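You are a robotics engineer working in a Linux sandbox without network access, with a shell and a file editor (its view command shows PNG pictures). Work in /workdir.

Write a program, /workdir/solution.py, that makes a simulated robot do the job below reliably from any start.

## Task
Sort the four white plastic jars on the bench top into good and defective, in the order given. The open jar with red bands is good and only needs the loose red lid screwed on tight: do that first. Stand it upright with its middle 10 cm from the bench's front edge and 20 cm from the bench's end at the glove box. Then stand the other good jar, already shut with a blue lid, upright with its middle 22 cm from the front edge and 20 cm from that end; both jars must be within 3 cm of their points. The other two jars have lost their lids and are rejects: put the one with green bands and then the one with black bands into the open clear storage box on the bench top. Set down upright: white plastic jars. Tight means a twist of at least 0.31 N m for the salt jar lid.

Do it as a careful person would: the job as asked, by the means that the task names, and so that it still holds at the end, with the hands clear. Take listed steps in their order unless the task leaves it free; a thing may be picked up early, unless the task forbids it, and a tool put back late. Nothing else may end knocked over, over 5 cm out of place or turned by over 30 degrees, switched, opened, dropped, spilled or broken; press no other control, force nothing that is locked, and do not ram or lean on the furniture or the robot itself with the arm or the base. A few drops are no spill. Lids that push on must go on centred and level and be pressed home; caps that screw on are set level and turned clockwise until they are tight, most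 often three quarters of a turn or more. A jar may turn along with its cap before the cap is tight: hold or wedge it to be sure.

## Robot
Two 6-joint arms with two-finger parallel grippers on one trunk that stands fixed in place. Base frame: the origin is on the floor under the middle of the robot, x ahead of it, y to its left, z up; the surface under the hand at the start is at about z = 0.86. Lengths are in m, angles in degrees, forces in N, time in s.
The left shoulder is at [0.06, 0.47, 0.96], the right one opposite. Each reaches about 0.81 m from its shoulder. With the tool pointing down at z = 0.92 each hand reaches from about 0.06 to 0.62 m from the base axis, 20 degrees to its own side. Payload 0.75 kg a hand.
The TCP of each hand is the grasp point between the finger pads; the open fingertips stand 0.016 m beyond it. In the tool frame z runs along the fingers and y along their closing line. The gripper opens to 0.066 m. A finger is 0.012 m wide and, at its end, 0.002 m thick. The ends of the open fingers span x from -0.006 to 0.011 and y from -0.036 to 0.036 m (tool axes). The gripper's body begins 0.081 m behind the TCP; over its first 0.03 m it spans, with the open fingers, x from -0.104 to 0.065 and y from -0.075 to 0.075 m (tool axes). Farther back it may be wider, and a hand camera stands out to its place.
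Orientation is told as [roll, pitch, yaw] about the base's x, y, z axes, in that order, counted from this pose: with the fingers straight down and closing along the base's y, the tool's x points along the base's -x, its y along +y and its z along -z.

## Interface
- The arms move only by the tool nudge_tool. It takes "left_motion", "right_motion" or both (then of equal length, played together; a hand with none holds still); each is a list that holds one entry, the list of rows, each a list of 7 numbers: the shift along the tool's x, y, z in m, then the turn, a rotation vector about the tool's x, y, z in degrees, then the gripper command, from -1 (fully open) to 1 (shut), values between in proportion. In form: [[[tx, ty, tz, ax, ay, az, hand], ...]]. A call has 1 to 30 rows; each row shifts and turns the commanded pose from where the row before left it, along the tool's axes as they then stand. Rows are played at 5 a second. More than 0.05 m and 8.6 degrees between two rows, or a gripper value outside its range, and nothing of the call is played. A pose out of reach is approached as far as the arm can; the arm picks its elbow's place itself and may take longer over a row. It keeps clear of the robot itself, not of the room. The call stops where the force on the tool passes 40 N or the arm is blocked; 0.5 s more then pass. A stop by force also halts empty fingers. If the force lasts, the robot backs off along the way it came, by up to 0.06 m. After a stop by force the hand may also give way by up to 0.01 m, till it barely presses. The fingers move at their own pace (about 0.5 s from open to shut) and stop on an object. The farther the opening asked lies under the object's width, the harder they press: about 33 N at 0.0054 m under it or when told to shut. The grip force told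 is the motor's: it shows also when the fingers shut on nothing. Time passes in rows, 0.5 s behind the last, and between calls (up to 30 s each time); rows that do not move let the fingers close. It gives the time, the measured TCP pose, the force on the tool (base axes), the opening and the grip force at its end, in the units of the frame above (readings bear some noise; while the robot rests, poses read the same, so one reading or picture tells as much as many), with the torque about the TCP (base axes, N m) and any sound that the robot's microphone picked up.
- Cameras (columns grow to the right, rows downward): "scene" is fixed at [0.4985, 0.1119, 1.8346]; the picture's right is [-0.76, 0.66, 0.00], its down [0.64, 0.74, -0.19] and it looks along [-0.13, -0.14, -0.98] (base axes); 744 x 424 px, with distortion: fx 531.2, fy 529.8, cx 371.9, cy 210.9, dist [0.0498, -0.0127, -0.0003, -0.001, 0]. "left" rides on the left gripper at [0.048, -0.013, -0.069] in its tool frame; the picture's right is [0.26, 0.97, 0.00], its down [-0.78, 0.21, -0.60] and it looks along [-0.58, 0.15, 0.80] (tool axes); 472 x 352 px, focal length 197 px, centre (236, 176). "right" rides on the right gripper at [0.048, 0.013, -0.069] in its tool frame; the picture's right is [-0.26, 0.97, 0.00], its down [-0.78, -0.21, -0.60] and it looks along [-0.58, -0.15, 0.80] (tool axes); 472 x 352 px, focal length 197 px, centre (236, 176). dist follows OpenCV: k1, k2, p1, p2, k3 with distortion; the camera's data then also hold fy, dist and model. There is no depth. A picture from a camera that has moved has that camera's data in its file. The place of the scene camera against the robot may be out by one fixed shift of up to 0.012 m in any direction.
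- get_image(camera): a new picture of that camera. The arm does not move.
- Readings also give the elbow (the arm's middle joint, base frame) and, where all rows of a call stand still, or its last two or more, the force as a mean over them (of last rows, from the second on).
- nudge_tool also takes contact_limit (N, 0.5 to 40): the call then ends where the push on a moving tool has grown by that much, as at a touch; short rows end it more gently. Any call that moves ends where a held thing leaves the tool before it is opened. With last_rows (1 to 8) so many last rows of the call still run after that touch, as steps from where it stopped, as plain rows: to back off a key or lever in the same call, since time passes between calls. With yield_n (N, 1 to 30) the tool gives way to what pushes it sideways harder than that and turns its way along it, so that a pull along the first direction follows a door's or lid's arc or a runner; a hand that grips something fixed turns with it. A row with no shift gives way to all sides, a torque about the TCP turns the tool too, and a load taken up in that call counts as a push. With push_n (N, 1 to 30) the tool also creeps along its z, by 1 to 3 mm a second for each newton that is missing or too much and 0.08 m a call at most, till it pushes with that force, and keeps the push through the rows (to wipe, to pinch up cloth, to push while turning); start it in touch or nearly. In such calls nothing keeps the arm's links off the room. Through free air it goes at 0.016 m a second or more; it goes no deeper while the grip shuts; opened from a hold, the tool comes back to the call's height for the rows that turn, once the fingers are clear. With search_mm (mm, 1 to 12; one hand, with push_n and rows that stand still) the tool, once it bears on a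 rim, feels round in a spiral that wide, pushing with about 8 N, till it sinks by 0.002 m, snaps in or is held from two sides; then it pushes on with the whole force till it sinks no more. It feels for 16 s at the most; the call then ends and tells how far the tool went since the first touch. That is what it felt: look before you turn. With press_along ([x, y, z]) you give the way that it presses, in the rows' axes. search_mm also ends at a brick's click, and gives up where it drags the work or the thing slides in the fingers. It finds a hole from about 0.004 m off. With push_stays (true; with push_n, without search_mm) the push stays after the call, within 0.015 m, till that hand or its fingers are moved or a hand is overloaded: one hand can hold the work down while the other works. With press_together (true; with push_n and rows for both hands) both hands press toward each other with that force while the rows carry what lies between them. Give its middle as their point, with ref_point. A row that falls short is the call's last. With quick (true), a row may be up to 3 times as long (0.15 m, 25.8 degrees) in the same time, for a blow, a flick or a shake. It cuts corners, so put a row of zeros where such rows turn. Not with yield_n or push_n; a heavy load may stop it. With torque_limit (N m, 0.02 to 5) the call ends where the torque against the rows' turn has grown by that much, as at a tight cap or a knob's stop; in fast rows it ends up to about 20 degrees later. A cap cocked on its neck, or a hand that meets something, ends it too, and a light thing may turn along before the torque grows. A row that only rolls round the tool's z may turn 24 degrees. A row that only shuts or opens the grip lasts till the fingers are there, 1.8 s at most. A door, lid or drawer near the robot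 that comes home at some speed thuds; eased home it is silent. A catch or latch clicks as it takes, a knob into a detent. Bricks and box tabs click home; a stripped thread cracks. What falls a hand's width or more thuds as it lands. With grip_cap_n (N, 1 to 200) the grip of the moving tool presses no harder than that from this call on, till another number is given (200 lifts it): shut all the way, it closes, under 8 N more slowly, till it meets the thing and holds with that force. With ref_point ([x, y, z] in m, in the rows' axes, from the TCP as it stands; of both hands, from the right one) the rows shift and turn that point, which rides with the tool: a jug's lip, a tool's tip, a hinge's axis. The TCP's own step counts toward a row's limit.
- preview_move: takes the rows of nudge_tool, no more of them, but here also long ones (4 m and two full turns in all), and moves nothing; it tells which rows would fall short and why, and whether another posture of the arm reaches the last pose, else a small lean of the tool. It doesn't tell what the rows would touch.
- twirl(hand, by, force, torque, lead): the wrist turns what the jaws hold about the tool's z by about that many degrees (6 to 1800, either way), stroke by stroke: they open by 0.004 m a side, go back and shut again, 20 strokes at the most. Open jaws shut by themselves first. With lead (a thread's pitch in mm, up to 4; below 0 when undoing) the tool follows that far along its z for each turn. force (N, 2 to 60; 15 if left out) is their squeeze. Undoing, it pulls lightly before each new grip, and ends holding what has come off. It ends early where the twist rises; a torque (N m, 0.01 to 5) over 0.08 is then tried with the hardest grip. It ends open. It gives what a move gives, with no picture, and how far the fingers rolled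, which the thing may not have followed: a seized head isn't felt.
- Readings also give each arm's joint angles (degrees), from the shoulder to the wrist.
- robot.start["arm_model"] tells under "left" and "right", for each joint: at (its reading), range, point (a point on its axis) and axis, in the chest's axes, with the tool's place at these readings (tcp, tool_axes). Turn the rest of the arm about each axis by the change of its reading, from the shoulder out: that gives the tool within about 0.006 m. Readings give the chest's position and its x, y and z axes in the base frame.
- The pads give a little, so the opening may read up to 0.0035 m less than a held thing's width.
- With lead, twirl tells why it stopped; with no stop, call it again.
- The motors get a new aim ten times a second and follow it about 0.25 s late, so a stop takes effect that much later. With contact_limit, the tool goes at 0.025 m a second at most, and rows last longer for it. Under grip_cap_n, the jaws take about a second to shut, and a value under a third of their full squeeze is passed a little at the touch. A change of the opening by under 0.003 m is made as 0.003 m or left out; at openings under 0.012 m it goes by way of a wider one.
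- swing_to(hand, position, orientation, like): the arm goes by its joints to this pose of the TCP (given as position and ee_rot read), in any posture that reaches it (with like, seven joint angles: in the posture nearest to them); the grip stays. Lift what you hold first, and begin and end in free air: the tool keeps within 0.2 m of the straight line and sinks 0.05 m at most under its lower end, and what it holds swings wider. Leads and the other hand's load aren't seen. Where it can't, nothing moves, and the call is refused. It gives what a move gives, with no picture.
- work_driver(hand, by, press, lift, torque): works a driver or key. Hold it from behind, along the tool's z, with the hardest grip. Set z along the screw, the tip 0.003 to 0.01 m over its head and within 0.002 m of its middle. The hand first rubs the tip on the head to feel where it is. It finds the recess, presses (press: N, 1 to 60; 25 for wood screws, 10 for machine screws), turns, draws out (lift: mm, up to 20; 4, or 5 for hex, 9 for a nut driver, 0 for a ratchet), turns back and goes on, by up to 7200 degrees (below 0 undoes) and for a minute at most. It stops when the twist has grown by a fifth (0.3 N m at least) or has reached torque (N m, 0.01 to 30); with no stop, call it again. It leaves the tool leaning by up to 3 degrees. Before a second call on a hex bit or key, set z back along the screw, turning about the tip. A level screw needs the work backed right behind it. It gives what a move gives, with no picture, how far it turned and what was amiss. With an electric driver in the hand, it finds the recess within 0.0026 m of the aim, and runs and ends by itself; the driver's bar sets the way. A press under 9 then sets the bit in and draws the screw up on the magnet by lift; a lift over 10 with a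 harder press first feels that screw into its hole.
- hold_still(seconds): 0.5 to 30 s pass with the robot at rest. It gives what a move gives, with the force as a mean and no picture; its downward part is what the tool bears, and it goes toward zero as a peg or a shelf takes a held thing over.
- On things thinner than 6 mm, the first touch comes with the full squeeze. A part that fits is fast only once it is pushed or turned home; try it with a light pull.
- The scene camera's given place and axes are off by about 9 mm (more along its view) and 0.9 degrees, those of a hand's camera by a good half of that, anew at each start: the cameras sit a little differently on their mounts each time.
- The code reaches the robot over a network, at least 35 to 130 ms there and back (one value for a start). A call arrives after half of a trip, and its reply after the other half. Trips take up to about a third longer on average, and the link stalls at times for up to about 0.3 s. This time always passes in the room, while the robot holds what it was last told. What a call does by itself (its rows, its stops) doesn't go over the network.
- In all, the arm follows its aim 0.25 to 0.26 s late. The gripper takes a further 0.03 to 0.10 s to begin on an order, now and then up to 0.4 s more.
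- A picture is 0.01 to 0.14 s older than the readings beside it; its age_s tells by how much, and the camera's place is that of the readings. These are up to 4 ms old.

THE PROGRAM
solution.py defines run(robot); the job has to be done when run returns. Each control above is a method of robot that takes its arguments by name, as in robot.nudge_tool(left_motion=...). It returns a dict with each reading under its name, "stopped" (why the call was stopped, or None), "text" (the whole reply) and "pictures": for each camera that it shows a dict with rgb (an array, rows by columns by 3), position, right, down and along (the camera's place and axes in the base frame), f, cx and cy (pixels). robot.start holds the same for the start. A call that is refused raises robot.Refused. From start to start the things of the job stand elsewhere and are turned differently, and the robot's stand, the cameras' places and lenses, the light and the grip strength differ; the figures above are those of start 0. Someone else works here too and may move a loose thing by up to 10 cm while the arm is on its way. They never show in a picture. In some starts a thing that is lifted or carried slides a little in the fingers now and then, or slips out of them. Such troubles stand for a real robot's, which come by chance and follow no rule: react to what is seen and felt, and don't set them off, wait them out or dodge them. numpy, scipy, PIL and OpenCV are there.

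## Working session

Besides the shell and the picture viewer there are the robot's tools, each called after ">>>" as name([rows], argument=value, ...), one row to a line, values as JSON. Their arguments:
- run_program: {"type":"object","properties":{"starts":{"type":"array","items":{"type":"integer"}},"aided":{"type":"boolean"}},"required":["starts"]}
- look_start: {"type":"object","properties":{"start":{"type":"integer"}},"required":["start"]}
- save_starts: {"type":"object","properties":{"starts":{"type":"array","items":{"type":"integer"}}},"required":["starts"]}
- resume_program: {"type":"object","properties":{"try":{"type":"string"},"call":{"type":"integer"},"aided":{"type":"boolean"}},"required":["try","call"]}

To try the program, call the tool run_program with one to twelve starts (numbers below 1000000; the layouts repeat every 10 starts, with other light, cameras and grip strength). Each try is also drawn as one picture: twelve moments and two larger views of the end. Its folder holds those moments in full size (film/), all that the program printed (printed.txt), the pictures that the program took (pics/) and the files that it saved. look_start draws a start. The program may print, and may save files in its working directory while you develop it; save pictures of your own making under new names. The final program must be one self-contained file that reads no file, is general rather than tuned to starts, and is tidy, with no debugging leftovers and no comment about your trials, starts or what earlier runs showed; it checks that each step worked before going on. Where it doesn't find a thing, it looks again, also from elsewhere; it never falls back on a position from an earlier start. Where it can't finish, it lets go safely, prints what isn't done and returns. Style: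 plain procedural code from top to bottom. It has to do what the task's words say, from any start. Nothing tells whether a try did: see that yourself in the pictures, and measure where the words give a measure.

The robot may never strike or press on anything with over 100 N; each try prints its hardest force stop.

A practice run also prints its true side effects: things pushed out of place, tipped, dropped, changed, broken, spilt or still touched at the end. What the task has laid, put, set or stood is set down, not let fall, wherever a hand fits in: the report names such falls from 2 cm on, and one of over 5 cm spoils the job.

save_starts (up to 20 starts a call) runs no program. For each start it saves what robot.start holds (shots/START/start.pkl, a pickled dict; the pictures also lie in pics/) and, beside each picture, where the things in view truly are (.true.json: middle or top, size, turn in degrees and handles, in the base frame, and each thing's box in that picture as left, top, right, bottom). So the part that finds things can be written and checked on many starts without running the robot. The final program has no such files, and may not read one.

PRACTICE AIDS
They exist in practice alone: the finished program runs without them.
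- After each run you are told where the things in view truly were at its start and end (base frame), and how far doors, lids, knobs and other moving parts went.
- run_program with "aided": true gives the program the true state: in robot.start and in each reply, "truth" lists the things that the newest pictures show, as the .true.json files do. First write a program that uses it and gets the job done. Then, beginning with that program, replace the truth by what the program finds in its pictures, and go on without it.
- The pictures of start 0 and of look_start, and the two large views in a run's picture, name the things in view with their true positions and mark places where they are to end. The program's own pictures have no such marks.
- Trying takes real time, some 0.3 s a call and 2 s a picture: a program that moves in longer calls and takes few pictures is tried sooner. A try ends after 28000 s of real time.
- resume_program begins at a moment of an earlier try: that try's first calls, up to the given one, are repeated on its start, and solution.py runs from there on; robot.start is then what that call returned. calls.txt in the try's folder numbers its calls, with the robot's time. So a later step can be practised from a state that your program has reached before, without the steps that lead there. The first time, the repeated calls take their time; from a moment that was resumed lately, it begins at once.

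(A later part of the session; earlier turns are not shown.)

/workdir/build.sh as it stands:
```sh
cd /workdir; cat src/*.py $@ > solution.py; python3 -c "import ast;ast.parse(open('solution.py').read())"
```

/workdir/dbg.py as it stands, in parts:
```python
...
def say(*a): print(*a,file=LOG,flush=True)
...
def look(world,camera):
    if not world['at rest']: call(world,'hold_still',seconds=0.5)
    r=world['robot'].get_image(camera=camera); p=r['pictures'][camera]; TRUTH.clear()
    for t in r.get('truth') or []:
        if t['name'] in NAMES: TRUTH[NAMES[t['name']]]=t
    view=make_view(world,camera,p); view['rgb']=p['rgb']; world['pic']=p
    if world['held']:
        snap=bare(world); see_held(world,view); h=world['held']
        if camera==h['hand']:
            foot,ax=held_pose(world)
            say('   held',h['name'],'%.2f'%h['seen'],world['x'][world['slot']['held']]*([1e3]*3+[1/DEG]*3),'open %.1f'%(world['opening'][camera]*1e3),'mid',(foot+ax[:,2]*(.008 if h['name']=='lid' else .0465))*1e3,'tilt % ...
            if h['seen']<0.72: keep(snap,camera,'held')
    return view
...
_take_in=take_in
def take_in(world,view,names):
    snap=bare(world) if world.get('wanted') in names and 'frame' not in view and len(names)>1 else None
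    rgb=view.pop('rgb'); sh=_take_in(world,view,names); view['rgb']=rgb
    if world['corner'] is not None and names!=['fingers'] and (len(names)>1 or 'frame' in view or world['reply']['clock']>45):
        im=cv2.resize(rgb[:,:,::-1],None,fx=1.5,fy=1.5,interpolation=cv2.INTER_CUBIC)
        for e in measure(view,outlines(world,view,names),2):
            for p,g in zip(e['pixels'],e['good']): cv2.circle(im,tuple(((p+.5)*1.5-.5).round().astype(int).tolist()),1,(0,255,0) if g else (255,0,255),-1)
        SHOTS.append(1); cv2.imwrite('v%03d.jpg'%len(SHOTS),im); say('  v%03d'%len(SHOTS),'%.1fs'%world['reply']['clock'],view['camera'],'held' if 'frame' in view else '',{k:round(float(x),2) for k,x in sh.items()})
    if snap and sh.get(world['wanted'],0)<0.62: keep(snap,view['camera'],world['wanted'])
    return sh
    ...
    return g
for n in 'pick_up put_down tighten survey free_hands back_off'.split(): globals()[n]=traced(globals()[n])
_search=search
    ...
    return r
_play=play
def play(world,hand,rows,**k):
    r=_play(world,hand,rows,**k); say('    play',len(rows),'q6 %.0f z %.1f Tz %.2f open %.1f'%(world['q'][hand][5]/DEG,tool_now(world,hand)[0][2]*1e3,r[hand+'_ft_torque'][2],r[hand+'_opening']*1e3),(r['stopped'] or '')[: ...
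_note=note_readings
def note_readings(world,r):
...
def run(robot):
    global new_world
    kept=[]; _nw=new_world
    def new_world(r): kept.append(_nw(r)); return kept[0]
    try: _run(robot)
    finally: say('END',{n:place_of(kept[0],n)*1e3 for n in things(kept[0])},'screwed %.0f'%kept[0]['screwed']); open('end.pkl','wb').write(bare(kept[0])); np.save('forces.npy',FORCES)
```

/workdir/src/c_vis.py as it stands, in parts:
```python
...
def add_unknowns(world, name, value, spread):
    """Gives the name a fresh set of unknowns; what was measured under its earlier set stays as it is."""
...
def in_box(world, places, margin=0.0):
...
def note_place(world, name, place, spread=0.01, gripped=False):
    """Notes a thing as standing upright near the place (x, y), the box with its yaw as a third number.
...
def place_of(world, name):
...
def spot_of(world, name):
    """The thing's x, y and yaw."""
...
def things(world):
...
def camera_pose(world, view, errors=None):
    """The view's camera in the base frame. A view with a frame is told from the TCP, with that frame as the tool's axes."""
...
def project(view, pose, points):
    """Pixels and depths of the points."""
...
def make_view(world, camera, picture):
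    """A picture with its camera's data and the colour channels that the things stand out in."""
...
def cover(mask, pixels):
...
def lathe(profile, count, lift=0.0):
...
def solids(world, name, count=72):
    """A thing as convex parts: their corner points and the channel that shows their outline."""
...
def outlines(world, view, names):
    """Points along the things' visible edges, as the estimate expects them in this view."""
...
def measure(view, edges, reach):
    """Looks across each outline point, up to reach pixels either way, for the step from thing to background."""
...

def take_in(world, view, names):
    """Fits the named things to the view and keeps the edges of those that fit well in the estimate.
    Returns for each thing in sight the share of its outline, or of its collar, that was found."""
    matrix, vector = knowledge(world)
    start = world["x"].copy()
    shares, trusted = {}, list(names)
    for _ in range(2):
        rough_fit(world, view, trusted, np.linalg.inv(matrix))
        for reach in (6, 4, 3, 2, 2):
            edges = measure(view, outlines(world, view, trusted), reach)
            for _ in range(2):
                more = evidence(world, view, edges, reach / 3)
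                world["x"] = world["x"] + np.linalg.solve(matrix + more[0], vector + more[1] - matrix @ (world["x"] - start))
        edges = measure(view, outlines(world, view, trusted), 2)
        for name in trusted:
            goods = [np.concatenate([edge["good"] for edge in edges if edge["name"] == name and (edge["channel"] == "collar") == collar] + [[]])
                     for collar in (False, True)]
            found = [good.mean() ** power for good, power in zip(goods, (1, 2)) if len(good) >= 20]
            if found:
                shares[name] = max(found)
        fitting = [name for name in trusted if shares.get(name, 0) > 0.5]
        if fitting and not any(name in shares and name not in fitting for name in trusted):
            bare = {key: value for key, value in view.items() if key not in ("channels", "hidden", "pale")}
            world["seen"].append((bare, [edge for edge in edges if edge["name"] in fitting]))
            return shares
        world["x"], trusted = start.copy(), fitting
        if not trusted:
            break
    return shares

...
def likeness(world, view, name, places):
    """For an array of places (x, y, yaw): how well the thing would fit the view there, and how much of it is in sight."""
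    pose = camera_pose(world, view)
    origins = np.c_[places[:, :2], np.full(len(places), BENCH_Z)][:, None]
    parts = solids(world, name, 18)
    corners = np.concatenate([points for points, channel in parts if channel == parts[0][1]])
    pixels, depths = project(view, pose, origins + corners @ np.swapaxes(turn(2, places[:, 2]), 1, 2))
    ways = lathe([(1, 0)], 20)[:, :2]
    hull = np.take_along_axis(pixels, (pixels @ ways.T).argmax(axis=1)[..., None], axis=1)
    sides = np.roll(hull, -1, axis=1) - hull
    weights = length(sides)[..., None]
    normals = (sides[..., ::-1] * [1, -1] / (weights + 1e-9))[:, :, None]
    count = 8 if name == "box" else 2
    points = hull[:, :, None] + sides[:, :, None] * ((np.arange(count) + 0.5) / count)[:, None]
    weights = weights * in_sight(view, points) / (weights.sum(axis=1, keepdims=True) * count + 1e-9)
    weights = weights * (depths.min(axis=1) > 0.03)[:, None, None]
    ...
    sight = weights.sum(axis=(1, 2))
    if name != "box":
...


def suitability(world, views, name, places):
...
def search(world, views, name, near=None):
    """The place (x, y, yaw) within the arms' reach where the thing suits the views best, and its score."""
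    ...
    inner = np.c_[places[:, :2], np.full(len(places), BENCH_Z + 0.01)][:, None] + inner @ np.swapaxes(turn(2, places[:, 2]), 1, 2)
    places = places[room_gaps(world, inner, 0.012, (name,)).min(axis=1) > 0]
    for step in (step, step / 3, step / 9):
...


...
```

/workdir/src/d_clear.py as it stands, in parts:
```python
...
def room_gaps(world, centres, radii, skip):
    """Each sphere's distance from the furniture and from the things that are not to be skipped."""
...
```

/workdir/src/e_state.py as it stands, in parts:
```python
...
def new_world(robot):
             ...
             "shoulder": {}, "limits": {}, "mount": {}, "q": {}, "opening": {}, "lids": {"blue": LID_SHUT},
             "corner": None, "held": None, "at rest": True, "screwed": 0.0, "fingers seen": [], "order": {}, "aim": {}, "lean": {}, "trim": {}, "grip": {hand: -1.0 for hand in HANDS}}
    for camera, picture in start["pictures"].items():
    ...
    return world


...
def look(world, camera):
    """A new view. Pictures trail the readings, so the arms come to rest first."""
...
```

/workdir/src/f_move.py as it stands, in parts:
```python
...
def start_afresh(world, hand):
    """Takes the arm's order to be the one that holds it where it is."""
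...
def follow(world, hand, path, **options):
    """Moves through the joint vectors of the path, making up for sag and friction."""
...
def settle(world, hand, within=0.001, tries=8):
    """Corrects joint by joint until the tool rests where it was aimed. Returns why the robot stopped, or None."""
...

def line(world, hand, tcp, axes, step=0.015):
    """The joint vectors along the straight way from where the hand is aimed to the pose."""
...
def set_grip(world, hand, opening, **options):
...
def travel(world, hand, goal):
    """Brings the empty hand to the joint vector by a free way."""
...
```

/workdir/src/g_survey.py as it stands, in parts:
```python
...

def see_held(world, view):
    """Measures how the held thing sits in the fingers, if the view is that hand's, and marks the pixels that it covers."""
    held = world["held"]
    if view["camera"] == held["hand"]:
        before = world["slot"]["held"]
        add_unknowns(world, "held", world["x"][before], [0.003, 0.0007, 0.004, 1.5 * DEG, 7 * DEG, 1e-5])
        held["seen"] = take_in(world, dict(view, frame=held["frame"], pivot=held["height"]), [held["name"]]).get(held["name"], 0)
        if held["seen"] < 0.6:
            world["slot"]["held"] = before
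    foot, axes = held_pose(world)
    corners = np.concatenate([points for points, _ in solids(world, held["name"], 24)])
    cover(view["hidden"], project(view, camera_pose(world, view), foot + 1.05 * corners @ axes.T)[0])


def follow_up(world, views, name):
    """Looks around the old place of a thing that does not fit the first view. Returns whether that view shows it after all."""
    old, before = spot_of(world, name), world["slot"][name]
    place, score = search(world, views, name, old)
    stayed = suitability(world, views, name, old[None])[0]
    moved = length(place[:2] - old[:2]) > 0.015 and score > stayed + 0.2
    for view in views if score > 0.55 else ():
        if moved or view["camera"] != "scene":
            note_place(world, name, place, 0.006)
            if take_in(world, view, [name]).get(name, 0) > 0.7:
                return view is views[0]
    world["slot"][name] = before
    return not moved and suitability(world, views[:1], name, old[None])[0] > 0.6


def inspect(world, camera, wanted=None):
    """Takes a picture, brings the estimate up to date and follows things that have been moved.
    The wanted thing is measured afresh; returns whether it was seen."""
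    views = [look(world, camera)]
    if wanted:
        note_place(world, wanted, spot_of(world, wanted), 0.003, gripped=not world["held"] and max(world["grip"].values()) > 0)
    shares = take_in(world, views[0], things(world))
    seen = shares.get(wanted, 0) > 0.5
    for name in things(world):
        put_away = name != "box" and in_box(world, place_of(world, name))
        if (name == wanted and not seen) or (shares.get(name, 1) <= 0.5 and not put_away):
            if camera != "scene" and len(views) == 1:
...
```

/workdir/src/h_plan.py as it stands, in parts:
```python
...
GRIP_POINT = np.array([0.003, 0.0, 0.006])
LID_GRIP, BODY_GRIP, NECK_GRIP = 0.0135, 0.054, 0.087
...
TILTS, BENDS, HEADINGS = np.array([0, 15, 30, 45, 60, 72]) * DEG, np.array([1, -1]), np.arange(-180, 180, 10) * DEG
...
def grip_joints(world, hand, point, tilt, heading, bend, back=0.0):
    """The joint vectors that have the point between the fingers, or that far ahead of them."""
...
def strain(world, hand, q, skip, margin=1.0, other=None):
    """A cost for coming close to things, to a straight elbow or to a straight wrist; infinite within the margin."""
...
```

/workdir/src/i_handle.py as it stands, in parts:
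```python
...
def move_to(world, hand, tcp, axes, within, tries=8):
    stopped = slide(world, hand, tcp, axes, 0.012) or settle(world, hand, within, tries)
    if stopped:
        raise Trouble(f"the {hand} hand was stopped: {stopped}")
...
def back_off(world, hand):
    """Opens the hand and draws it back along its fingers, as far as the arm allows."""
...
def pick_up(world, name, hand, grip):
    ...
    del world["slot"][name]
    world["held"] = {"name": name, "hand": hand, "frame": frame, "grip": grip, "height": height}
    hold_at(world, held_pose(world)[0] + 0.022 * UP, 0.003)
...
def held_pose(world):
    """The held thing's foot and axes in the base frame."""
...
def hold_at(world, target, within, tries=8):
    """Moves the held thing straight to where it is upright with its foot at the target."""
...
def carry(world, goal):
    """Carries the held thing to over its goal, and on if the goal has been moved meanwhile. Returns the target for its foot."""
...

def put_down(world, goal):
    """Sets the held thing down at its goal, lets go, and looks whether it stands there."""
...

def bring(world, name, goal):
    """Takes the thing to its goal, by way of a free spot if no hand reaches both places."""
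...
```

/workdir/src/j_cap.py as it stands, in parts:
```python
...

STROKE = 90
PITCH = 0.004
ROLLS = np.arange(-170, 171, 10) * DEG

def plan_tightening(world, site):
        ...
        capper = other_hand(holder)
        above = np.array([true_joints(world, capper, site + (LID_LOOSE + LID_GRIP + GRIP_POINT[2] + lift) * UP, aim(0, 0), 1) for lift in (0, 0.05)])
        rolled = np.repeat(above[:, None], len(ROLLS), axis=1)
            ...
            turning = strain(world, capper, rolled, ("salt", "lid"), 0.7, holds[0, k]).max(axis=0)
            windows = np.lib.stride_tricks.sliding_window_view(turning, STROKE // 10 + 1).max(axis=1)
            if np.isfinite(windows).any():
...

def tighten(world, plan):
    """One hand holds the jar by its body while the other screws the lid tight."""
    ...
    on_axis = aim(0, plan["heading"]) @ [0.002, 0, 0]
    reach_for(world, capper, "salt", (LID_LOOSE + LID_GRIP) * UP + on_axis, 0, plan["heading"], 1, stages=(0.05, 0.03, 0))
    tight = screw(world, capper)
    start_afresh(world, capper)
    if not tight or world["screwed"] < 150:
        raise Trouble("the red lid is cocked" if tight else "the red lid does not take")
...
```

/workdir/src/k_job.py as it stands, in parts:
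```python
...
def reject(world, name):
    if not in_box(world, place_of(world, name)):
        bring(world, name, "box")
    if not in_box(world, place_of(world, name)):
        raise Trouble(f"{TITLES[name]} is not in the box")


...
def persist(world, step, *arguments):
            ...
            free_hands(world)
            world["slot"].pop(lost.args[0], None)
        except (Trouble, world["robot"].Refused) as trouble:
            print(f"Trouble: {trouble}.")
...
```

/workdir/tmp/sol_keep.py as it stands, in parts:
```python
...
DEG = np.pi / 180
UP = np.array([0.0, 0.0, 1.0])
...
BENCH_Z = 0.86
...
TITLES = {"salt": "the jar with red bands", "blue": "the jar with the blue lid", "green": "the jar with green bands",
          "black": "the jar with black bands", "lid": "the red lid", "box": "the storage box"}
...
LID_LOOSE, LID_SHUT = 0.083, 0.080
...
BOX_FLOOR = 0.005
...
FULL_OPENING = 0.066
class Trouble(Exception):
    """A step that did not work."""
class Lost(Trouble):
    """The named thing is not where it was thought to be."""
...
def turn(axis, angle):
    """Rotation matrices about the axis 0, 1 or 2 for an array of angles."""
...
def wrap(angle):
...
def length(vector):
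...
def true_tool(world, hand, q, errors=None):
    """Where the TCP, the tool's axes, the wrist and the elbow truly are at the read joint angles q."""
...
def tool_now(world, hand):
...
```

View /workdir/tmp/a.png

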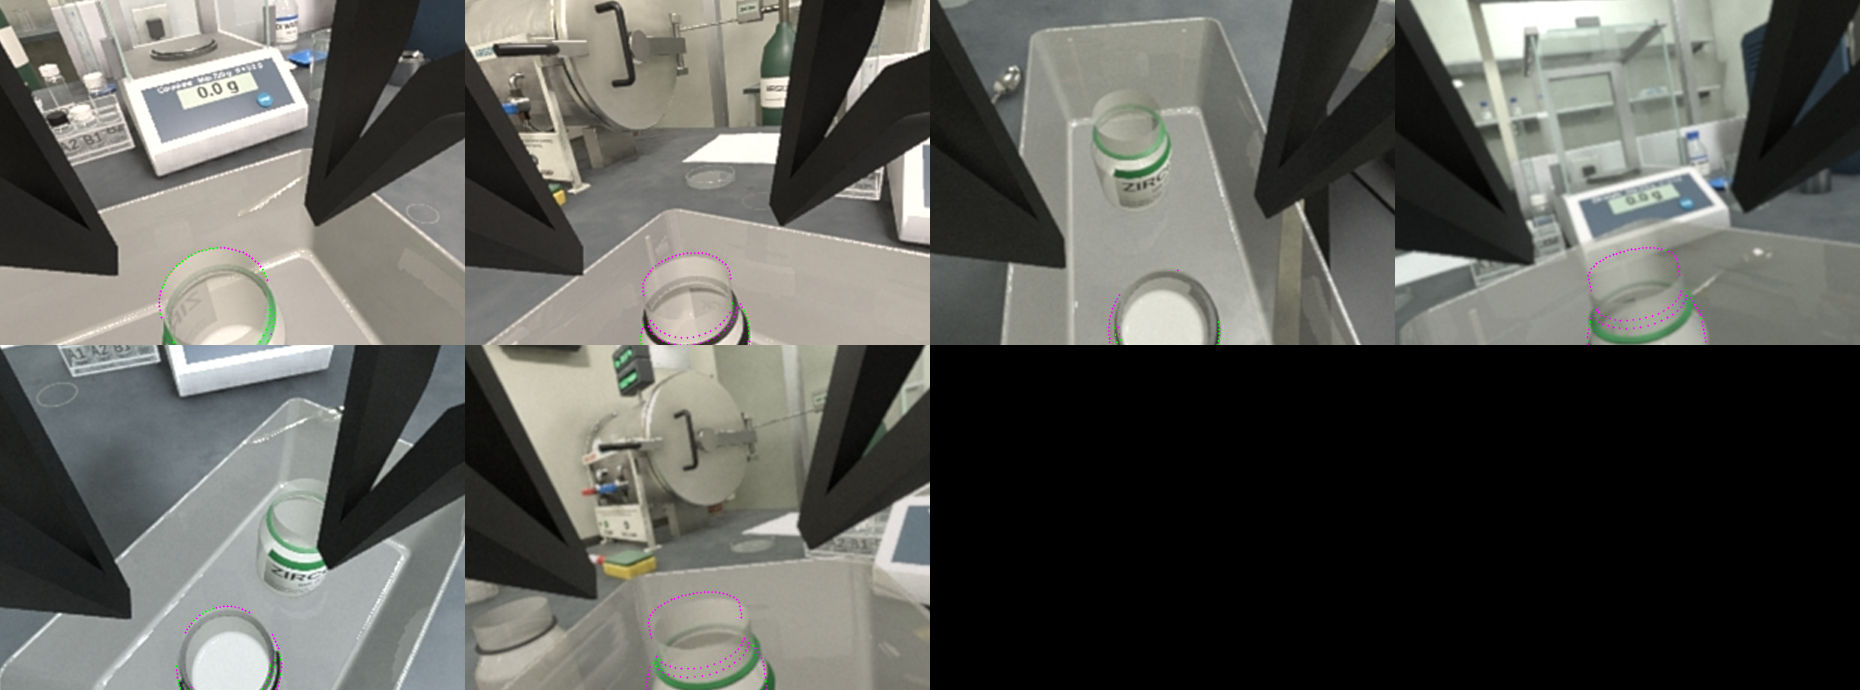

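```bash
cd /workdir && cp -r src tmp/src_v014 && python3 - <<'EOF'
import re
def sub(path, old, new):
    s=open(path).read()
    assert s.count(old)==1, (path, old, s.count(old))
    open(path,'w').write(s.replace(old,new))

# ---- vision
sub('src/c_vis.py','''def take_in(world, view, names):
    """Fits the named things to the view and keeps the edges of those that fit well in the estimate.
    Returns for each thing in sight the share of its outline, or of its collar, that was found."""
''','''def shares_found(edges):
    """For each thing that is enough in sight, the share of its outline, or of its collar, that was found."""
    shares = {}
    for name, collar in {(edge["name"], edge["channel"] == "collar") for edge in edges}:
        good = np.concatenate([edge["good"] for edge in edges if edge["name"] == name and (edge["channel"] == "collar") == collar])
        if len(good) >= 20:
            shares[name] = max(shares.get(name, 0), good.mean() ** (1 + collar))
    return shares


def take_in(world, view, names, least=0.5):
    """Fits the named things to the view and returns the shares of them that were found.
    The edges of those with more than the least share stay in the estimate."""
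''')
sub('src/c_vis.py','''        for name in trusted:
            goods = [np.concatenate([edge["good"] for edge in edges if edge["name"] == name and (edge["channel"] == "collar") == collar] + [[]])
                     for collar in (False, True)]
            found = [good.mean() ** power for good, power in zip(goods, (1, 2)) if len(good) >= 20]
            if found:
                shares[name] = max(found)
        fitting = [name for name in trusted if shares.get(name, 0) > 0.5]
''','''        shares.update(shares_found(edges))
        fitting = [name for name in trusted if shares.get(name, 0) > least]
''')
sub('src/c_vis.py','''    origins = np.c_[places[:, :2], np.full(len(places), BENCH_Z)][:, None]
    parts = solids(world, name, 18)''','''    origins = np.c_[places[:, :2], BENCH_Z + BOX_FLOOR * (name != "box") * in_box(world, places)][:, None]
    parts = solids(world, name, 18)''')
sub('src/c_vis.py','''    places = places[room_gaps(world, inner, 0.012, (name,)).min(axis=1) > 0]''',
'''    places = places[room_gaps(world, inner, 0.012, [name] + world["boxed"] * (name == "box")).min(axis=1) > 0]''')

# ---- state
sub('src/e_state.py','''"corner": None, "held": None,''','''"corner": None, "held": None, "boxed": [],''')

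# ---- moving
sub('src/f_move.py','''def line(world, hand''','''def relax(world, hand):
    """Orders the joints to the middle of their play, or they would creep on. Returns why the robot stopped, or None."""
    world["lean"][hand] = np.zeros(6)
    return follow(world, hand, [world["aim"][hand]])


def line(world, hand''')

# ---- survey
s=open('src/g_survey.py').read()
s=s[:s.index('def see_held')]+'''def see_held(world, view):
    """Checks how the held thing sits in the fingers, if the view is that hand's, and marks the pixels that it covers.
    A measured seat is given up only for one that fits clearly better."""
    held = world["held"]
    if view["camera"] == held["hand"]:
        name, before = held["name"], world["slot"]["held"]
        close = dict(view, frame=held["frame"], pivot=held["height"])
        still = shares_found(measure(close, outlines(world, close, [name]), 2)).get(name, 0) * held["measured"]
        if still < 0.75:
            add_unknowns(world, "held", np.r_[world["x"][before[:3]] - 0.002 * UP, 0, 0, 0], [0.002, 0.0007, 0.004, DEG, 1.8 * DEG, 1e-5])
            least = max(0.7, still + 0.2)
            if take_in(world, close, [name], least).get(name, 0) > least:
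                held["measured"] = True
            else:
                world["slot"]["held"] = before
    foot, axes = held_pose(world)
    corners = np.concatenate([points for points, _ in solids(world, held["name"], 24)])
    cover(view["hidden"], project(view, camera_pose(world, view), foot + 1.05 * corners @ axes.T)[0])


def move_contents(world, old):
    """Moves the places of the jars in the box along with it, from its old spot."""
    new = spot_of(world, "box")
    swing = turn(2, wrap(2 * (new[2] - old[2])) / 2)[:2, :2]
    for name in world["boxed"]:
        note_place(world, name, new[:2] + swing @ (place_of(world, name)[:2] - old[:2]))


def follow_up(world, views, name):
    """Looks around the old place of a thing that does not fit the first view. Returns whether its place is clear after all."""
    old, before = spot_of(world, name), world["slot"][name]
    place, score = search(world, views, name, old)
    stayed = suitability(world, views, name, old[None])[0]
    moved = length(place[:2] - old[:2]) > 0.015 and score > stayed + 0.2
    for view in views if score > 0.55 else ():
        if moved or view["camera"] != "scene":
            note_place(world, name, place, 0.006)
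            if take_in(world, view, [name], 0.7).get(name, 0) > 0.7:
                if name == "box":
                    move_contents(world, old)
                return view is views[0]
    world["slot"][name] = before
    return not moved and max(stayed, suitability(world, views[:1], name, old[None])[0]) > 0.6


def inspect(world, camera, wanted=None):
    """Takes a picture, brings the estimate up to date and follows things that have been moved.
    The wanted thing is measured afresh; returns whether it was seen."""
    views = [look(world, camera)]
    if wanted:
        note_place(world, wanted, spot_of(world, wanted), 0.003, gripped=not world["held"] and max(world["grip"].values()) > 0)
    shares = take_in(world, views[0], things(world))
    seen = shares.get(wanted, 0) > 0.5
    for name in things(world):
        if name not in world["boxed"] and shares.get(name, name != wanted) <= 0.5:
            if camera != "scene" and len(views) == 1:
                views.append(look(world, "scene"))
            seen |= follow_up(world, views, name) and name == wanted
    if wanted in world["boxed"] and not seen:
        place, score = search(world, views[:1], wanted, spot_of(world, wanted))
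        seen = score > 0.55 and length(place[:2] - place_of(world, wanted)[:2]) < 0.025
    return seen


'''
open('src/g_survey.py','w').write(s)

# ---- handling
sub('src/i_handle.py','''or settle(world, hand, within, tries)
''','''or settle(world, hand, within, tries) or relax(world, hand)
''')
sub('src/i_handle.py','''"grip": grip, "height": height}''','''"grip": grip, "height": height, "measured": False}''')
s=open('src/i_handle.py').read()
a,b=s.index('def put_down'),s.index('def bring')
s=s[:a]+'''def sink(world, target, short):
    """Lowers the held thing to the target without forcing it. Returns whether its foot ends less than short over it."""
    hold_at(world, target, short, tries=0)
    return held_pose(world)[0][2] < target[2] + short


def seat_lid(world, mouth):
    """Lowers the held lid over the jar's neck. Where it meets the rim, it is lifted and tried a little aside."""
    for aside in np.r_[[np.zeros(3)], lathe([(0.0011, 0)], 5)[[0, 2, 4, 1, 3]]]:
        hold_at(world, mouth + aside + 0.0135 * UP, 0.0007)
        if sink(world, mouth + aside + 0.005 * UP, 0.0035) and sink(world, mouth + aside - 0.001 * UP, 0.005):
            return True
        hold_at(world, mouth + aside + 0.016 * UP, 0.003, tries=0)
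    return False


def stand_down(world, target):
    """Lowers the held thing until it stands at the target."""
    hold_at(world, target + 0.016 * UP, 0.002)
    inspect(world, world["held"]["hand"])
    hold_at(world, target + 0.005 * UP, 0.003, tries=2)
    return sink(world, target - 0.002 * UP, 0.018)


def put_down(world, goal):
    """Sets the held thing down at its goal, lets go, and looks whether it stands there."""
    name, hand = world["held"]["name"], world["held"]["hand"]
    for _ in range(4):
        target = carry(world, goal)
        capping = target[2] > BENCH_Z + 0.05
        if seat_lid(world, target) if capping else stand_down(world, target):
            break
    else:
        raise Trouble(f"{TITLES[name]} does not go all the way down")
    foot = held_pose(world)[0]
    world["held"] = None
    if capping:
        name, world["lids"]["salt"] = "salt", LID_LOOSE
    note_place(world, name, foot)
    if in_box(world, foot):
        world["boxed"].append(name)
    back_off(world, hand)
    if not inspect(world, hand, name) and not (name in world["boxed"] and look_into_box(world, hand, name)):
        raise Lost(name)


def look_into_box(world, hand, name):
    """Looks at a jar in the box from up to three other sides. Returns whether it was seen standing there."""
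    tilt, heading = (grid.ravel() for grid in np.meshgrid(TILTS[:3], HEADINGS[::3]))
    choices = grip_joints(world, hand, place_of(world, name) + 0.17 * UP, tilt, heading, 1)
    costs = strain(world, hand, choices, ())
    for k in np.argsort(costs)[:min(3, np.isfinite(costs).sum())]:
        travel(world, hand, choices[k])
        if inspect(world, hand, name):
            return True
    return False


'''+s[b:]
open('src/i_handle.py','w').write(s)

# ---- capping
s=open('src/j_cap.py').read()
a,b=s.index('def play'),s.index('def tighten')
s=s[:a]+'''def roll(world, hand, angle, rows, **options):
    """Turns the wrist's last joint alone. Returns whether the call ended at its torque limit."""
    stopped = follow(world, hand, world["aim"][hand] + np.linspace(0, angle, rows + 1)[1:, None] * np.eye(6)[5], **options)
    if stopped and "torque" not in stopped:
        raise Trouble(f"the {hand} hand was stopped: {stopped}")
    return bool(stopped)


def screw(world, hand):
    """Turns the lid clockwise, stroke by stroke, until the wrist has felt it tight several times. Returns whether it has."""
    tcp, axes = true_tool(world, hand, world["aim"][hand])[:2]
    first, felt = world["aim"][hand][5], 0
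    for _ in range(9):
        set_grip(world, hand, 0)
        if not 0.044 < world["opening"][hand] < 0.055:
            raise Trouble("the fingers did not close on the red lid")
        move_to(world, hand, tcp - 0.0015 * UP, axes, 0.003, tries=0)
        snug = roll(world, hand, STROKE, 30, torque_limit=0.2)
        while snug and felt < 6 and world["q"][hand][5] - first < STROKE + 6 * DEG:
            roll(world, hand, 1.5 * DEG, 1)
            twist = world["reply"][hand + "_ft_torque"][2]
            felt += (twist > 0.4) + 2 * (twist > 0.55)
        world["screwed"] += world["q"][hand][5] - first
        if felt >= 6:
            return True
        set_grip(world, hand, FULL_OPENING)
        roll(world, hand, first - world["aim"][hand][5], 12)
        move_to(world, hand, tcp, axes, 0.001)
    return False


'''+s[b:]
s=s.replace('STROKE = 90\nPITCH = 0.004\n','STROKE = 90 * DEG\nCAP_GRIP = 0.094\n').replace('STROKE // 10 + 1','round(STROKE / (10 * DEG)) + 1')
s=s.replace('(LID_LOOSE + LID_GRIP + GRIP_POINT[2] + lift)','(CAP_GRIP + GRIP_POINT[2] + lift)').replace('(LID_LOOSE + LID_GRIP) * UP + on_axis','CAP_GRIP * UP + on_axis')
s=s.replace('''    start_afresh(world, capper)
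    if not tight or world["screwed"] < 150:''','''    if not tight or world["screwed"] < 150 * DEG:''')
open('src/j_cap.py','w').write(s)

# ---- job
sub('src/k_job.py','''    if not in_box(world, place_of(world, name)):
        bring(world, name, "box")
    if not in_box(world, place_of(world, name)):
        raise Trouble(f"{TITLES[name]} is not in the box")
''','''    if not in_box(world, place_of(world, name)):
        bring(world, name, "box")
    if not in_box(world, place_of(world, name)):
        raise Trouble(f"{TITLES[name]} is not in the box")
''')
sub('src/k_job.py','''            world["slot"].pop(lost.args[0], None)
''','''            if lost.args[0] in world["boxed"]:
                print("It was let go on the box's floor, but is not seen standing there.")
            else:
                world["slot"].pop(lost.args[0], None)
''')

# ---- dbg
s=open('dbg.py').read()
s=s.replace("""say('   held',h['name'],'%.2f'%h['seen'],""","""say('   held',h['name'],'%.2f'%now,""")
s=s.replace("""            foot,ax=held_pose(world)
""","""            foot,ax=held_pose(world); cl=dict(make_view(world,camera,p),frame=h['frame'],pivot=h['height']); now=shares_found(measure(cl,outlines(world,cl,[h['name']]),2)).get(h['name'],0)
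""").replace("if h['seen']<0.72:","if now<0.5:")
s=s.replace("def take_in(world,view,names):","def take_in(world,view,names,least=0.5):").replace("_take_in(world,view,names)","_take_in(world,view,names,least)")
a,b=s.index('_play=play'),s.index('_note=note_readings')
s=s[:a]+'''_roll=roll
def roll(world,hand,angle,rows,**k):
    s=_roll(world,hand,angle,rows,**k); r=world['reply']; say('    roll',rows,'q6 %.0f'%(world['q'][hand][5]/DEG),tool_now(world,hand)[0]*1e3,'Tz %.2f open %.1f'%(r[hand+'_ft_torque'][2],r[hand+'_opening']*1e3),s); return s
_sink=sink
def sink(world,target,short):
    e0=(held_pose(world)[0]-target)*1e3; r=_sink(world,target,short); say('   sink',world['held']['name'],r,e0,'->',(held_pose(world)[0]-target)*1e3,'to',target*1e3); return r
'''+s[b:]
s=s.replace("%kept[0]['screwed']","%(kept[0]['screwed']/DEG)").replace("'pick_up put_down tighten survey free_hands back_off'","'pick_up put_down tighten survey free_hands back_off look_into_box seat_lid'")
open('dbg.py','w').write(s)
EOF
bash build.sh dbg.py && echo ok
```

```text
ok
```

```bash
cd /workdir && python3 - <<'EOF'
s=open('src/i_handle.py').read()
s=s.replace('''0.003, tries=0)
    return False


def stand_down''','''0.003, tries=0)
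    hold_at(world, mouth + 0.04 * UP, 0.003)
    return False


def stand_down''')
open('src/i_handle.py','w').write(s)
EOF
bash build.sh dbg.py
```

```text
(no output)
```

>>> run_program(starts=[110,111,112,113,114,115], aided=true)

```text
start 110: the program ran to its end; ended at 473 s after 417 calls; force stops 0; side effects: none; picture: runs/015_start110/film.png
truly, at the start (base frame, m): salt jar middle [0.401, 0.108, 0.906], turned 127.0 degrees; front strip of the bench top [0.42, -0.6, 0.86], turned -90.0 degrees; alumina jar middle [0.581, 0.082, 0.906], turned -171.0 degrees; zirconia jar middle [0.599, -0.058, 0.906], turned -111.0 degrees; top storage box middle [0.454, -0.302, 0.911], turned 176.0 degrees; carbon black jar middle [0.427, -0.072, 0.906], turned 33.0 degrees; salt jar lid middle [0.375, 0.01, 0.868], turned -90.0 degrees; alumina jar lid middle [0.581, 0.082, 0.948], turned -171.0 degrees; argon refill valve middle [0.683, 0.247, 1.025], turned to -0.0 degrees (shut 0.0, open 90.0); airlock door clamp middle [0.693, 0.095, 1.1], turned to -0.0 degrees (shut 0.0, open 90.0)
truly, at the end (base frame, m): salt jar middle [0.383, 0.247, 0.906], turned 127.0 degrees; front strip of the bench top [0.42, -0.6, 0.86], turned -90.0 degrees; alumina jar middle [0.503, 0.249, 0.906], turned -121.0 degrees; zirconia jar middle [0.471, -0.26, 0.91], turned 176.0 degrees; top storage box middle [0.454, -0.302, 0.911], turned 176.0 degrees; carbon black jar middle [0.437, -0.344, 0.91], turned -7.0 degrees; salt jar lid middle [0.383, 0.247, 0.949], turned 10.0 degrees; alumina jar lid middle [0.503, 0.249, 0.948], turned -121.0 degrees
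truly, parts that move: argon refill valve turns from 0 (shut) to 90 (open) degrees: -0 at the start, -0 to -0 on the way, -0 at the end; airlock door clamp turns from 0 (shut) to 90 (open) degrees: -0 at the start, -0 to -0 on the way, -0 at the end; box lamp button slides from 0 (shut) to 2 (open) mm: -0 at the start, -0 to -0 on the way, -0 at the end; vacuum valve turns from 0 (shut) to 90 (open) degrees: -0 at the start, -0 to -0 on the way, -0 at the end; vacuum pump button slides from 0 (shut) to 2 (open) mm: -0 at the start, -0 to -0 on the way, -0 at the end; airlock door turns from 0 (shut) to 100 (open) degrees: 0 at the start, 0 to 0 on the way, 0 at the end; balance left door slides from 0 (shut) to 150 (open) mm: 0 at the start, 0 to 0 on the way, 0 at the end; balance tare button slides from 0 (shut) to 2 (open) mm: -0 at the start, -0 to -0 on the way, -0 at the end
Trouble: the jar with green bands has been moved.
Done.

start 111: the program ran to its end; ended at 410 s after 385 calls; force stops 0; side effects: none; picture: runs/015_start111/film.png
truly, at the start (base frame, m): salt jar middle [0.316, 0.092, 0.906], turned -176.0 degrees; front strip of the bench top [0.37, -0.5, 0.86], turned -90.0 degrees; alumina jar middle [0.515, 0.073, 0.906], turned -114.0 degrees; zirconia jar middle [0.513, -0.062, 0.906], turned -71.0 degrees; top storage box middle [0.342, -0.296, 0.911], turned 24.0 degrees; carbon black jar middle [0.355, -0.083, 0.906], turned -105.0 degrees; salt jar lid middle [0.29, 0.0, 0.868], turned -90.0 degrees; alumina jar lid middle [0.515, 0.073, 0.948], turned -114.0 degrees; airlock door clamp middle [0.643, 0.195, 1.1], turned to -0.0 degrees (shut 0.0, open 90.0); sponge middle [0.56, 0.18, 0.876]
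truly, at the end (base frame, m): salt jar middle [0.331, 0.345, 0.906], turned -176.0 degrees; alumina jar middle [0.453, 0.344, 0.906], turned -114.0 degrees; zirconia jar middle [0.375, -0.332, 0.91], turned -69.0 degrees; top storage box middle [0.342, -0.296, 0.911], turned 24.0 degrees; carbon black jar middle [0.325, -0.255, 0.91], turned -45.0 degrees; salt jar lid middle [0.331, 0.345, 0.949], turned 7.0 degrees; alumina jar lid middle [0.453, 0.344, 0.948], turned -114.0 degrees
truly, parts that move: airlock door clamp turns from 0 (shut) to 90 (open) degrees: -0 at the start, -0 to -0 on the way, -0 at the end; argon refill valve turns from 0 (shut) to 90 (open) degrees: -0 at the start, -0 to -0 on the way, -0 at the end; vacuum valve turns from 0 (shut) to 90 (open) degrees: -0 at the start, -0 to -0 on the way, -0 at the end; box lamp button slides from 0 (shut) to 2 (open) mm: -0 at the start, -0 to -0 on the way, -0 at the end; vacuum pump button slides from 0 (shut) to 2 (open) mm: -0 at the start, -0 to -0 on the way, -0 at the end; balance tare button slides from 0 (shut) to 2 (open) mm: -0 at the start, -0 to -0 on the way, -0 at the end; airlock door turns from 0 (shut) to 100 (open) degrees: 0 at the start, 0 to 0 on the way, 0 at the end; balance left door slides from 0 (shut) to 150 (open) mm: 0 at the start, 0 to 0 on the way, 0 at the end
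Trouble: the jar with green bands has been moved.
Done.

start 112: the program ran to its end; ended at 492 s after 462 calls; force stops 0; side effects: none; picture: runs/015_start112/film.png
truly, at the start (base frame, m): salt jar middle [0.38, 0.015, 0.906], turned -90.0 degrees; front strip of the bench top [0.42, -0.6, 0.86], turned -90.0 degrees; alumina jar middle [0.552, -0.022, 0.906], turned 55.0 degrees; zirconia jar middle [0.538, -0.147, 0.906], turned -94.0 degrees; top storage box middle [0.412, -0.4, 0.911], turned 9.0 degrees; carbon black jar middle [0.396, -0.16, 0.906], turned 6.0 degrees; salt jar lid middle [0.34, -0.065, 0.868], turned -90.0 degrees; alumina jar lid middle [0.552, -0.022, 0.948], turned 55.0 degrees; airlock door clamp middle [0.693, 0.095, 1.1], turned to -0.0 degrees (shut 0.0, open 90.0); sponge middle [0.61, 0.115, 0.876]
truly, at the end (base frame, m): salt jar middle [0.381, 0.244, 0.906], turned -42.0 degrees; front strip of the bench top [0.42, -0.6, 0.86], turned -90.0 degrees; alumina jar middle [0.499, 0.246, 0.906], turned 56.0 degrees; zirconia jar middle [0.427, -0.355, 0.91], turned -91.0 degrees; top storage box middle [0.412, -0.4, 0.911], turned 9.0 degrees; carbon black jar middle [0.406, -0.446, 0.91], turned 7.0 degrees; salt jar lid middle [0.381, 0.244, 0.949], turned 65.0 degrees; alumina jar lid middle [0.499, 0.246, 0.948], turned 56.0 degrees
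truly, parts that move: airlock door clamp turns from 0 (shut) to 90 (open) degrees: -0 at the start, -0 to -0 on the way, -0 at the end; argon refill valve turns from 0 (shut) to 90 (open) degrees: -0 at the start, -0 to -0 on the way, -0 at the end; box lamp button slides from 0 (shut) to 2 (open) mm: -0 at the start, -0 to -0 on the way, -0 at the end; vacuum valve turns from 0 (shut) to 90 (open) degrees: -0 at the start, -0 to -0 on the way, -0 at the end; vacuum pump button slides from 0 (shut) to 2 (open) mm: -0 at the start, -0 to -0 on the way, -0 at the end; airlock door turns from 0 (shut) to 100 (open) degrees: 0 at the start, 0 to 0 on the way, 0 at the end; balance tare button slides from 0 (shut) to 2 (open) mm: -0 at the start, -0 to -0 on the way, -0 at the end; balance left door slides from 0 (shut) to 150 (open) mm: 0 at the start, 0 to 0 on the way, 0 at the end
The jar with red bands has slipped out of the fingers.
Lost sight of the jar with red bands.
Trouble: the jar with green bands has been moved.
Done.

start 113: the program ran to its end; ended at 413 s after 366 calls; force stops 0; side effects: none; picture: runs/015_start113/film.png
truly, at the start (base frame, m): salt jar middle [0.385, 0.126, 0.906], turned 118.0 degrees; front strip of the bench top [0.42, -0.55, 0.86], turned -90.0 degrees; alumina jar middle [0.541, 0.096, 0.906], turned -33.0 degrees; zirconia jar middle [0.537, -0.053, 0.906], turned -177.0 degrees; top storage box middle [0.396, -0.299, 0.911], turned 109.0 degrees; carbon black jar middle [0.382, -0.084, 0.906], turned -130.0 degrees; salt jar lid middle [0.34, 0.027, 0.868], turned -90.0 degrees; alumina jar lid middle [0.541, 0.096, 0.948], turned -33.0 degrees; airlock door clamp middle [0.693, 0.145,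 1.1], turned to -0.0 degrees (shut 0.0, open 90.0); sponge middle [0.61, 0.207, 0.876]; argon refill valve middle [0.683, 0.297, 1.025], turned to -0.0 degrees (shut 0.0, open 90.0)
truly, at the end (base frame, m): salt jar middle [0.383, 0.298, 0.906], turned 118.0 degrees; front strip of the bench top [0.42, -0.55, 0.86], turned -90.0 degrees; alumina jar middle [0.502, 0.298, 0.906], turned -33.0 degrees; zirconia jar middle [0.474, -0.291, 0.91], turned 164.0 degrees; top storage box middle [0.396, -0.299, 0.911], turned 109.0 degrees; carbon black jar middle [0.352, -0.3, 0.91], turned -102.0 degrees; salt jar lid middle [0.383, 0.298, 0.949], turned 10.0 degrees; alumina jar lid middle [0.502, 0.298, 0.948], turned -33.0 degrees
truly, parts that move: airlock door clamp turns from 0 (shut) to 90 (open) degrees: -0 at the start, -0 to -0 on the way, -0 at the end; argon refill valve turns from 0 (shut) to 90 (open) degrees: -0 at the start, -0 to -0 on the way, -0 at the end; box lamp button slides from 0 (shut) to 2 (open) mm: -0 at the start, -0 to -0 on the way, -0 at the end; vacuum valve turns from 0 (shut) to 90 (open) degrees: -0 at the start, -0 to -0 on the way, -0 at the end; vacuum pump button slides from 0 (shut) to 2 (open) mm: -0 at the start, -0 to -0 on the way, -0 at the end; airlock door turns from 0 (shut) to 100 (open) degrees: 0 at the start, 0 to 0 on the way, 0 at the end; balance tare button slides from 0 (shut) to 2 (open) mm: -0 at the start, -0 to -0 on the way, -0 at the end; balance left door slides from 0 (shut) to 150 (open) mm: 0 at the start, 0 to 0 on the way, 0 at the end
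Trouble: the fingers did not close on the jar with black bands.
Done.

start 114: the program ran to its end; ended at 485 s after 461 calls; force stops 0; side effects: none; picture: runs/015_start114/film.png
truly, at the start (base frame, m): salt jar middle [0.348, 0.051, 0.906], turned -4.0 degrees; front strip of the bench top [0.37, -0.6, 0.86], turned -90.0 degrees; alumina jar middle [0.513, 0.028, 0.906], turned -12.0 degrees; zirconia jar middle [0.498, -0.108, 0.906], turned -78.0 degrees; top storage box middle [0.333, -0.363, 0.911], turned -144.0 degrees; carbon black jar middle [0.35, -0.146, 0.906], turned -90.0 degrees; salt jar lid middle [0.29, -0.046, 0.868], turned -90.0 degrees; alumina jar lid middle [0.513, 0.028, 0.948], turned -12.0 degrees; airlock door clamp middle [0.643, 0.095, 1.1], turned to -0.0 degrees (shut 0.0, open 90.0); sponge middle [0.56, 0.134, 0.876]; argon refill valve middle [0.633, 0.247, 1.025], turned to -0.0 degrees (shut 0.0, open 90.0); marker pen middle [0.55, 0.294, 0.869], turned -82.0 degrees
truly, at the end (base frame, m): salt jar middle [0.331, 0.251, 0.906], turned -5.0 degrees; front strip of the bench top [0.37, -0.6, 0.86], turned -90.0 degrees; alumina jar middle [0.451, 0.25, 0.906], turned 78.0 degrees; zirconia jar middle [0.375, -0.391, 0.91], turned -78.0 degrees; top storage box middle [0.333, -0.363, 0.911], turned -144.0 degrees; carbon black jar middle [0.307, -0.327, 0.91], turned -102.0 degrees; salt jar lid middle [0.331, 0.251, 0.949], turned 8.0 degrees; alumina jar lid middle [0.451, 0.25, 0.948], turned 78.0 degrees
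truly, parts that move: airlock door clamp turns from 0 (shut) to 90 (open) degrees: -0 at the start, -0 to -0 on the way, -0 at the end; argon refill valve turns from 0 (shut) to 90 (open) degrees: -0 at the start, -0 to -0 on the way, -0 at the end; box lamp button slides from 0 (shut) to 2 (open) mm: -0 at the start, -0 to -0 on the way, -0 at the end; vacuum valve turns from 0 (shut) to 90 (open) degrees: -0 at the start, -0 to -0 on the way, -0 at the end; vacuum pump button slides from 0 (shut) to 2 (open) mm: -0 at the start, -0 to -0 on the way, -0 at the end; airlock door turns from 0 (shut) to 100 (open) degrees: 0 at the start, 0 to 0 on the way, 0 at the end; balance left door slides from 0 (shut) to 150 (open) mm: 0 at the start, 0 to 0 on the way, 0 at the end; balance tare button slides from 0 (shut) to 2 (open) mm: -0 at the start, -0 to -0 on the way, -0 at the end
Trouble: both hands can't get at the jar with red bands.
Trouble: both hands can't get at the jar with red bands.
Done.

start 115: the program ran to its end; ended at 400 s after 377 calls; force stops 0; side effects: none; picture: runs/015_start115/film.png
truly, at the start (base frame, m): salt jar middle [0.395, 0.095, 0.906], turned 139.0 degrees; front strip of the bench top [0.37, -0.6, 0.86], turned -90.0 degrees; alumina jar middle [0.575, 0.072, 0.906], turned -127.0 degrees; zirconia jar middle [0.576, -0.071, 0.906], turned -153.0 degrees; top storage box middle [0.377, -0.314, 0.911], turned -24.0 degrees; carbon black jar middle [0.399, -0.092, 0.906], turned 127.0 degrees; salt jar lid middle [0.348, 0.01, 0.868], turned -90.0 degrees; alumina jar lid middle [0.575, 0.072, 0.948], turned -127.0 degrees; argon refill valve middle [0.633, 0.247, 1.025], turned to -0.0 degrees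 (shut 0.0, open 90.0); airlock door clamp middle [0.643, 0.095, 1.1], turned to -0.0 degrees (shut 0.0, open 90.0); vacuum valve middle [0.633, 0.382, 1.025], turned to -0.0 degrees (shut 0.0, open 90.0); sponge middle [0.618, 0.19, 0.876]; box lamp button middle [0.657, 0.247, 0.925], slid to -0.0 (shut 0.0, open 0.002); marker pen middle [0.608, 0.35, 0.869], turned -82.0 degrees
truly, at the end (base frame, m): salt jar middle [0.331, 0.248, 0.906], turned 145.0 degrees; front strip of the bench top [0.37, -0.6, 0.86], turned -90.0 degrees; alumina jar middle [0.451, 0.244, 0.906], turned -65.0 degrees; zirconia jar middle [0.359, -0.354, 0.91], turned 171.0 degrees; top storage box middle [0.377, -0.314, 0.911], turned -24.0 degrees; carbon black jar middle [0.394, -0.274, 0.91], turned 117.0 degrees; salt jar lid middle [0.331, 0.248, 0.949], turned 14.0 degrees; alumina jar lid middle [0.451, 0.244, 0.948], turned -65.0 degrees
truly, parts that move: argon refill valve turns from 0 (shut) to 90 (open) degrees: -0 at the start, -0 to -0 on the way, -0 at the end; airlock door clamp turns from 0 (shut) to 90 (open) degrees: -0 at the start, -0 to -0 on the way, -0 at the end; vacuum valve turns from 0 (shut) to 90 (open) degrees: -0 at the start, -0 to -0 on the way, -0 at the end; box lamp button slides from 0 (shut) to 2 (open) mm: -0 at the start, -0 to -0 on the way, -0 at the end; vacuum pump button slides from 0 (shut) to 2 (open) mm: -0 at the start, -0 to -0 on the way, -0 at the end; airlock door turns from 0 (shut) to 100 (open) degrees: 0 at the start, 0 to 0 on the way, 0 at the end; balance left door slides from 0 (shut) to 150 (open) mm: 0 at the start, 0 to 0 on the way, 0 at the end; balance tare button slides from 0 (shut) to 2 (open) mm: -0 at the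 start, -0 to -0 on the way, -0 at the end
The jar with red bands has slipped out of the fingers.
Lost sight of the jar with red bands.
Done.
```

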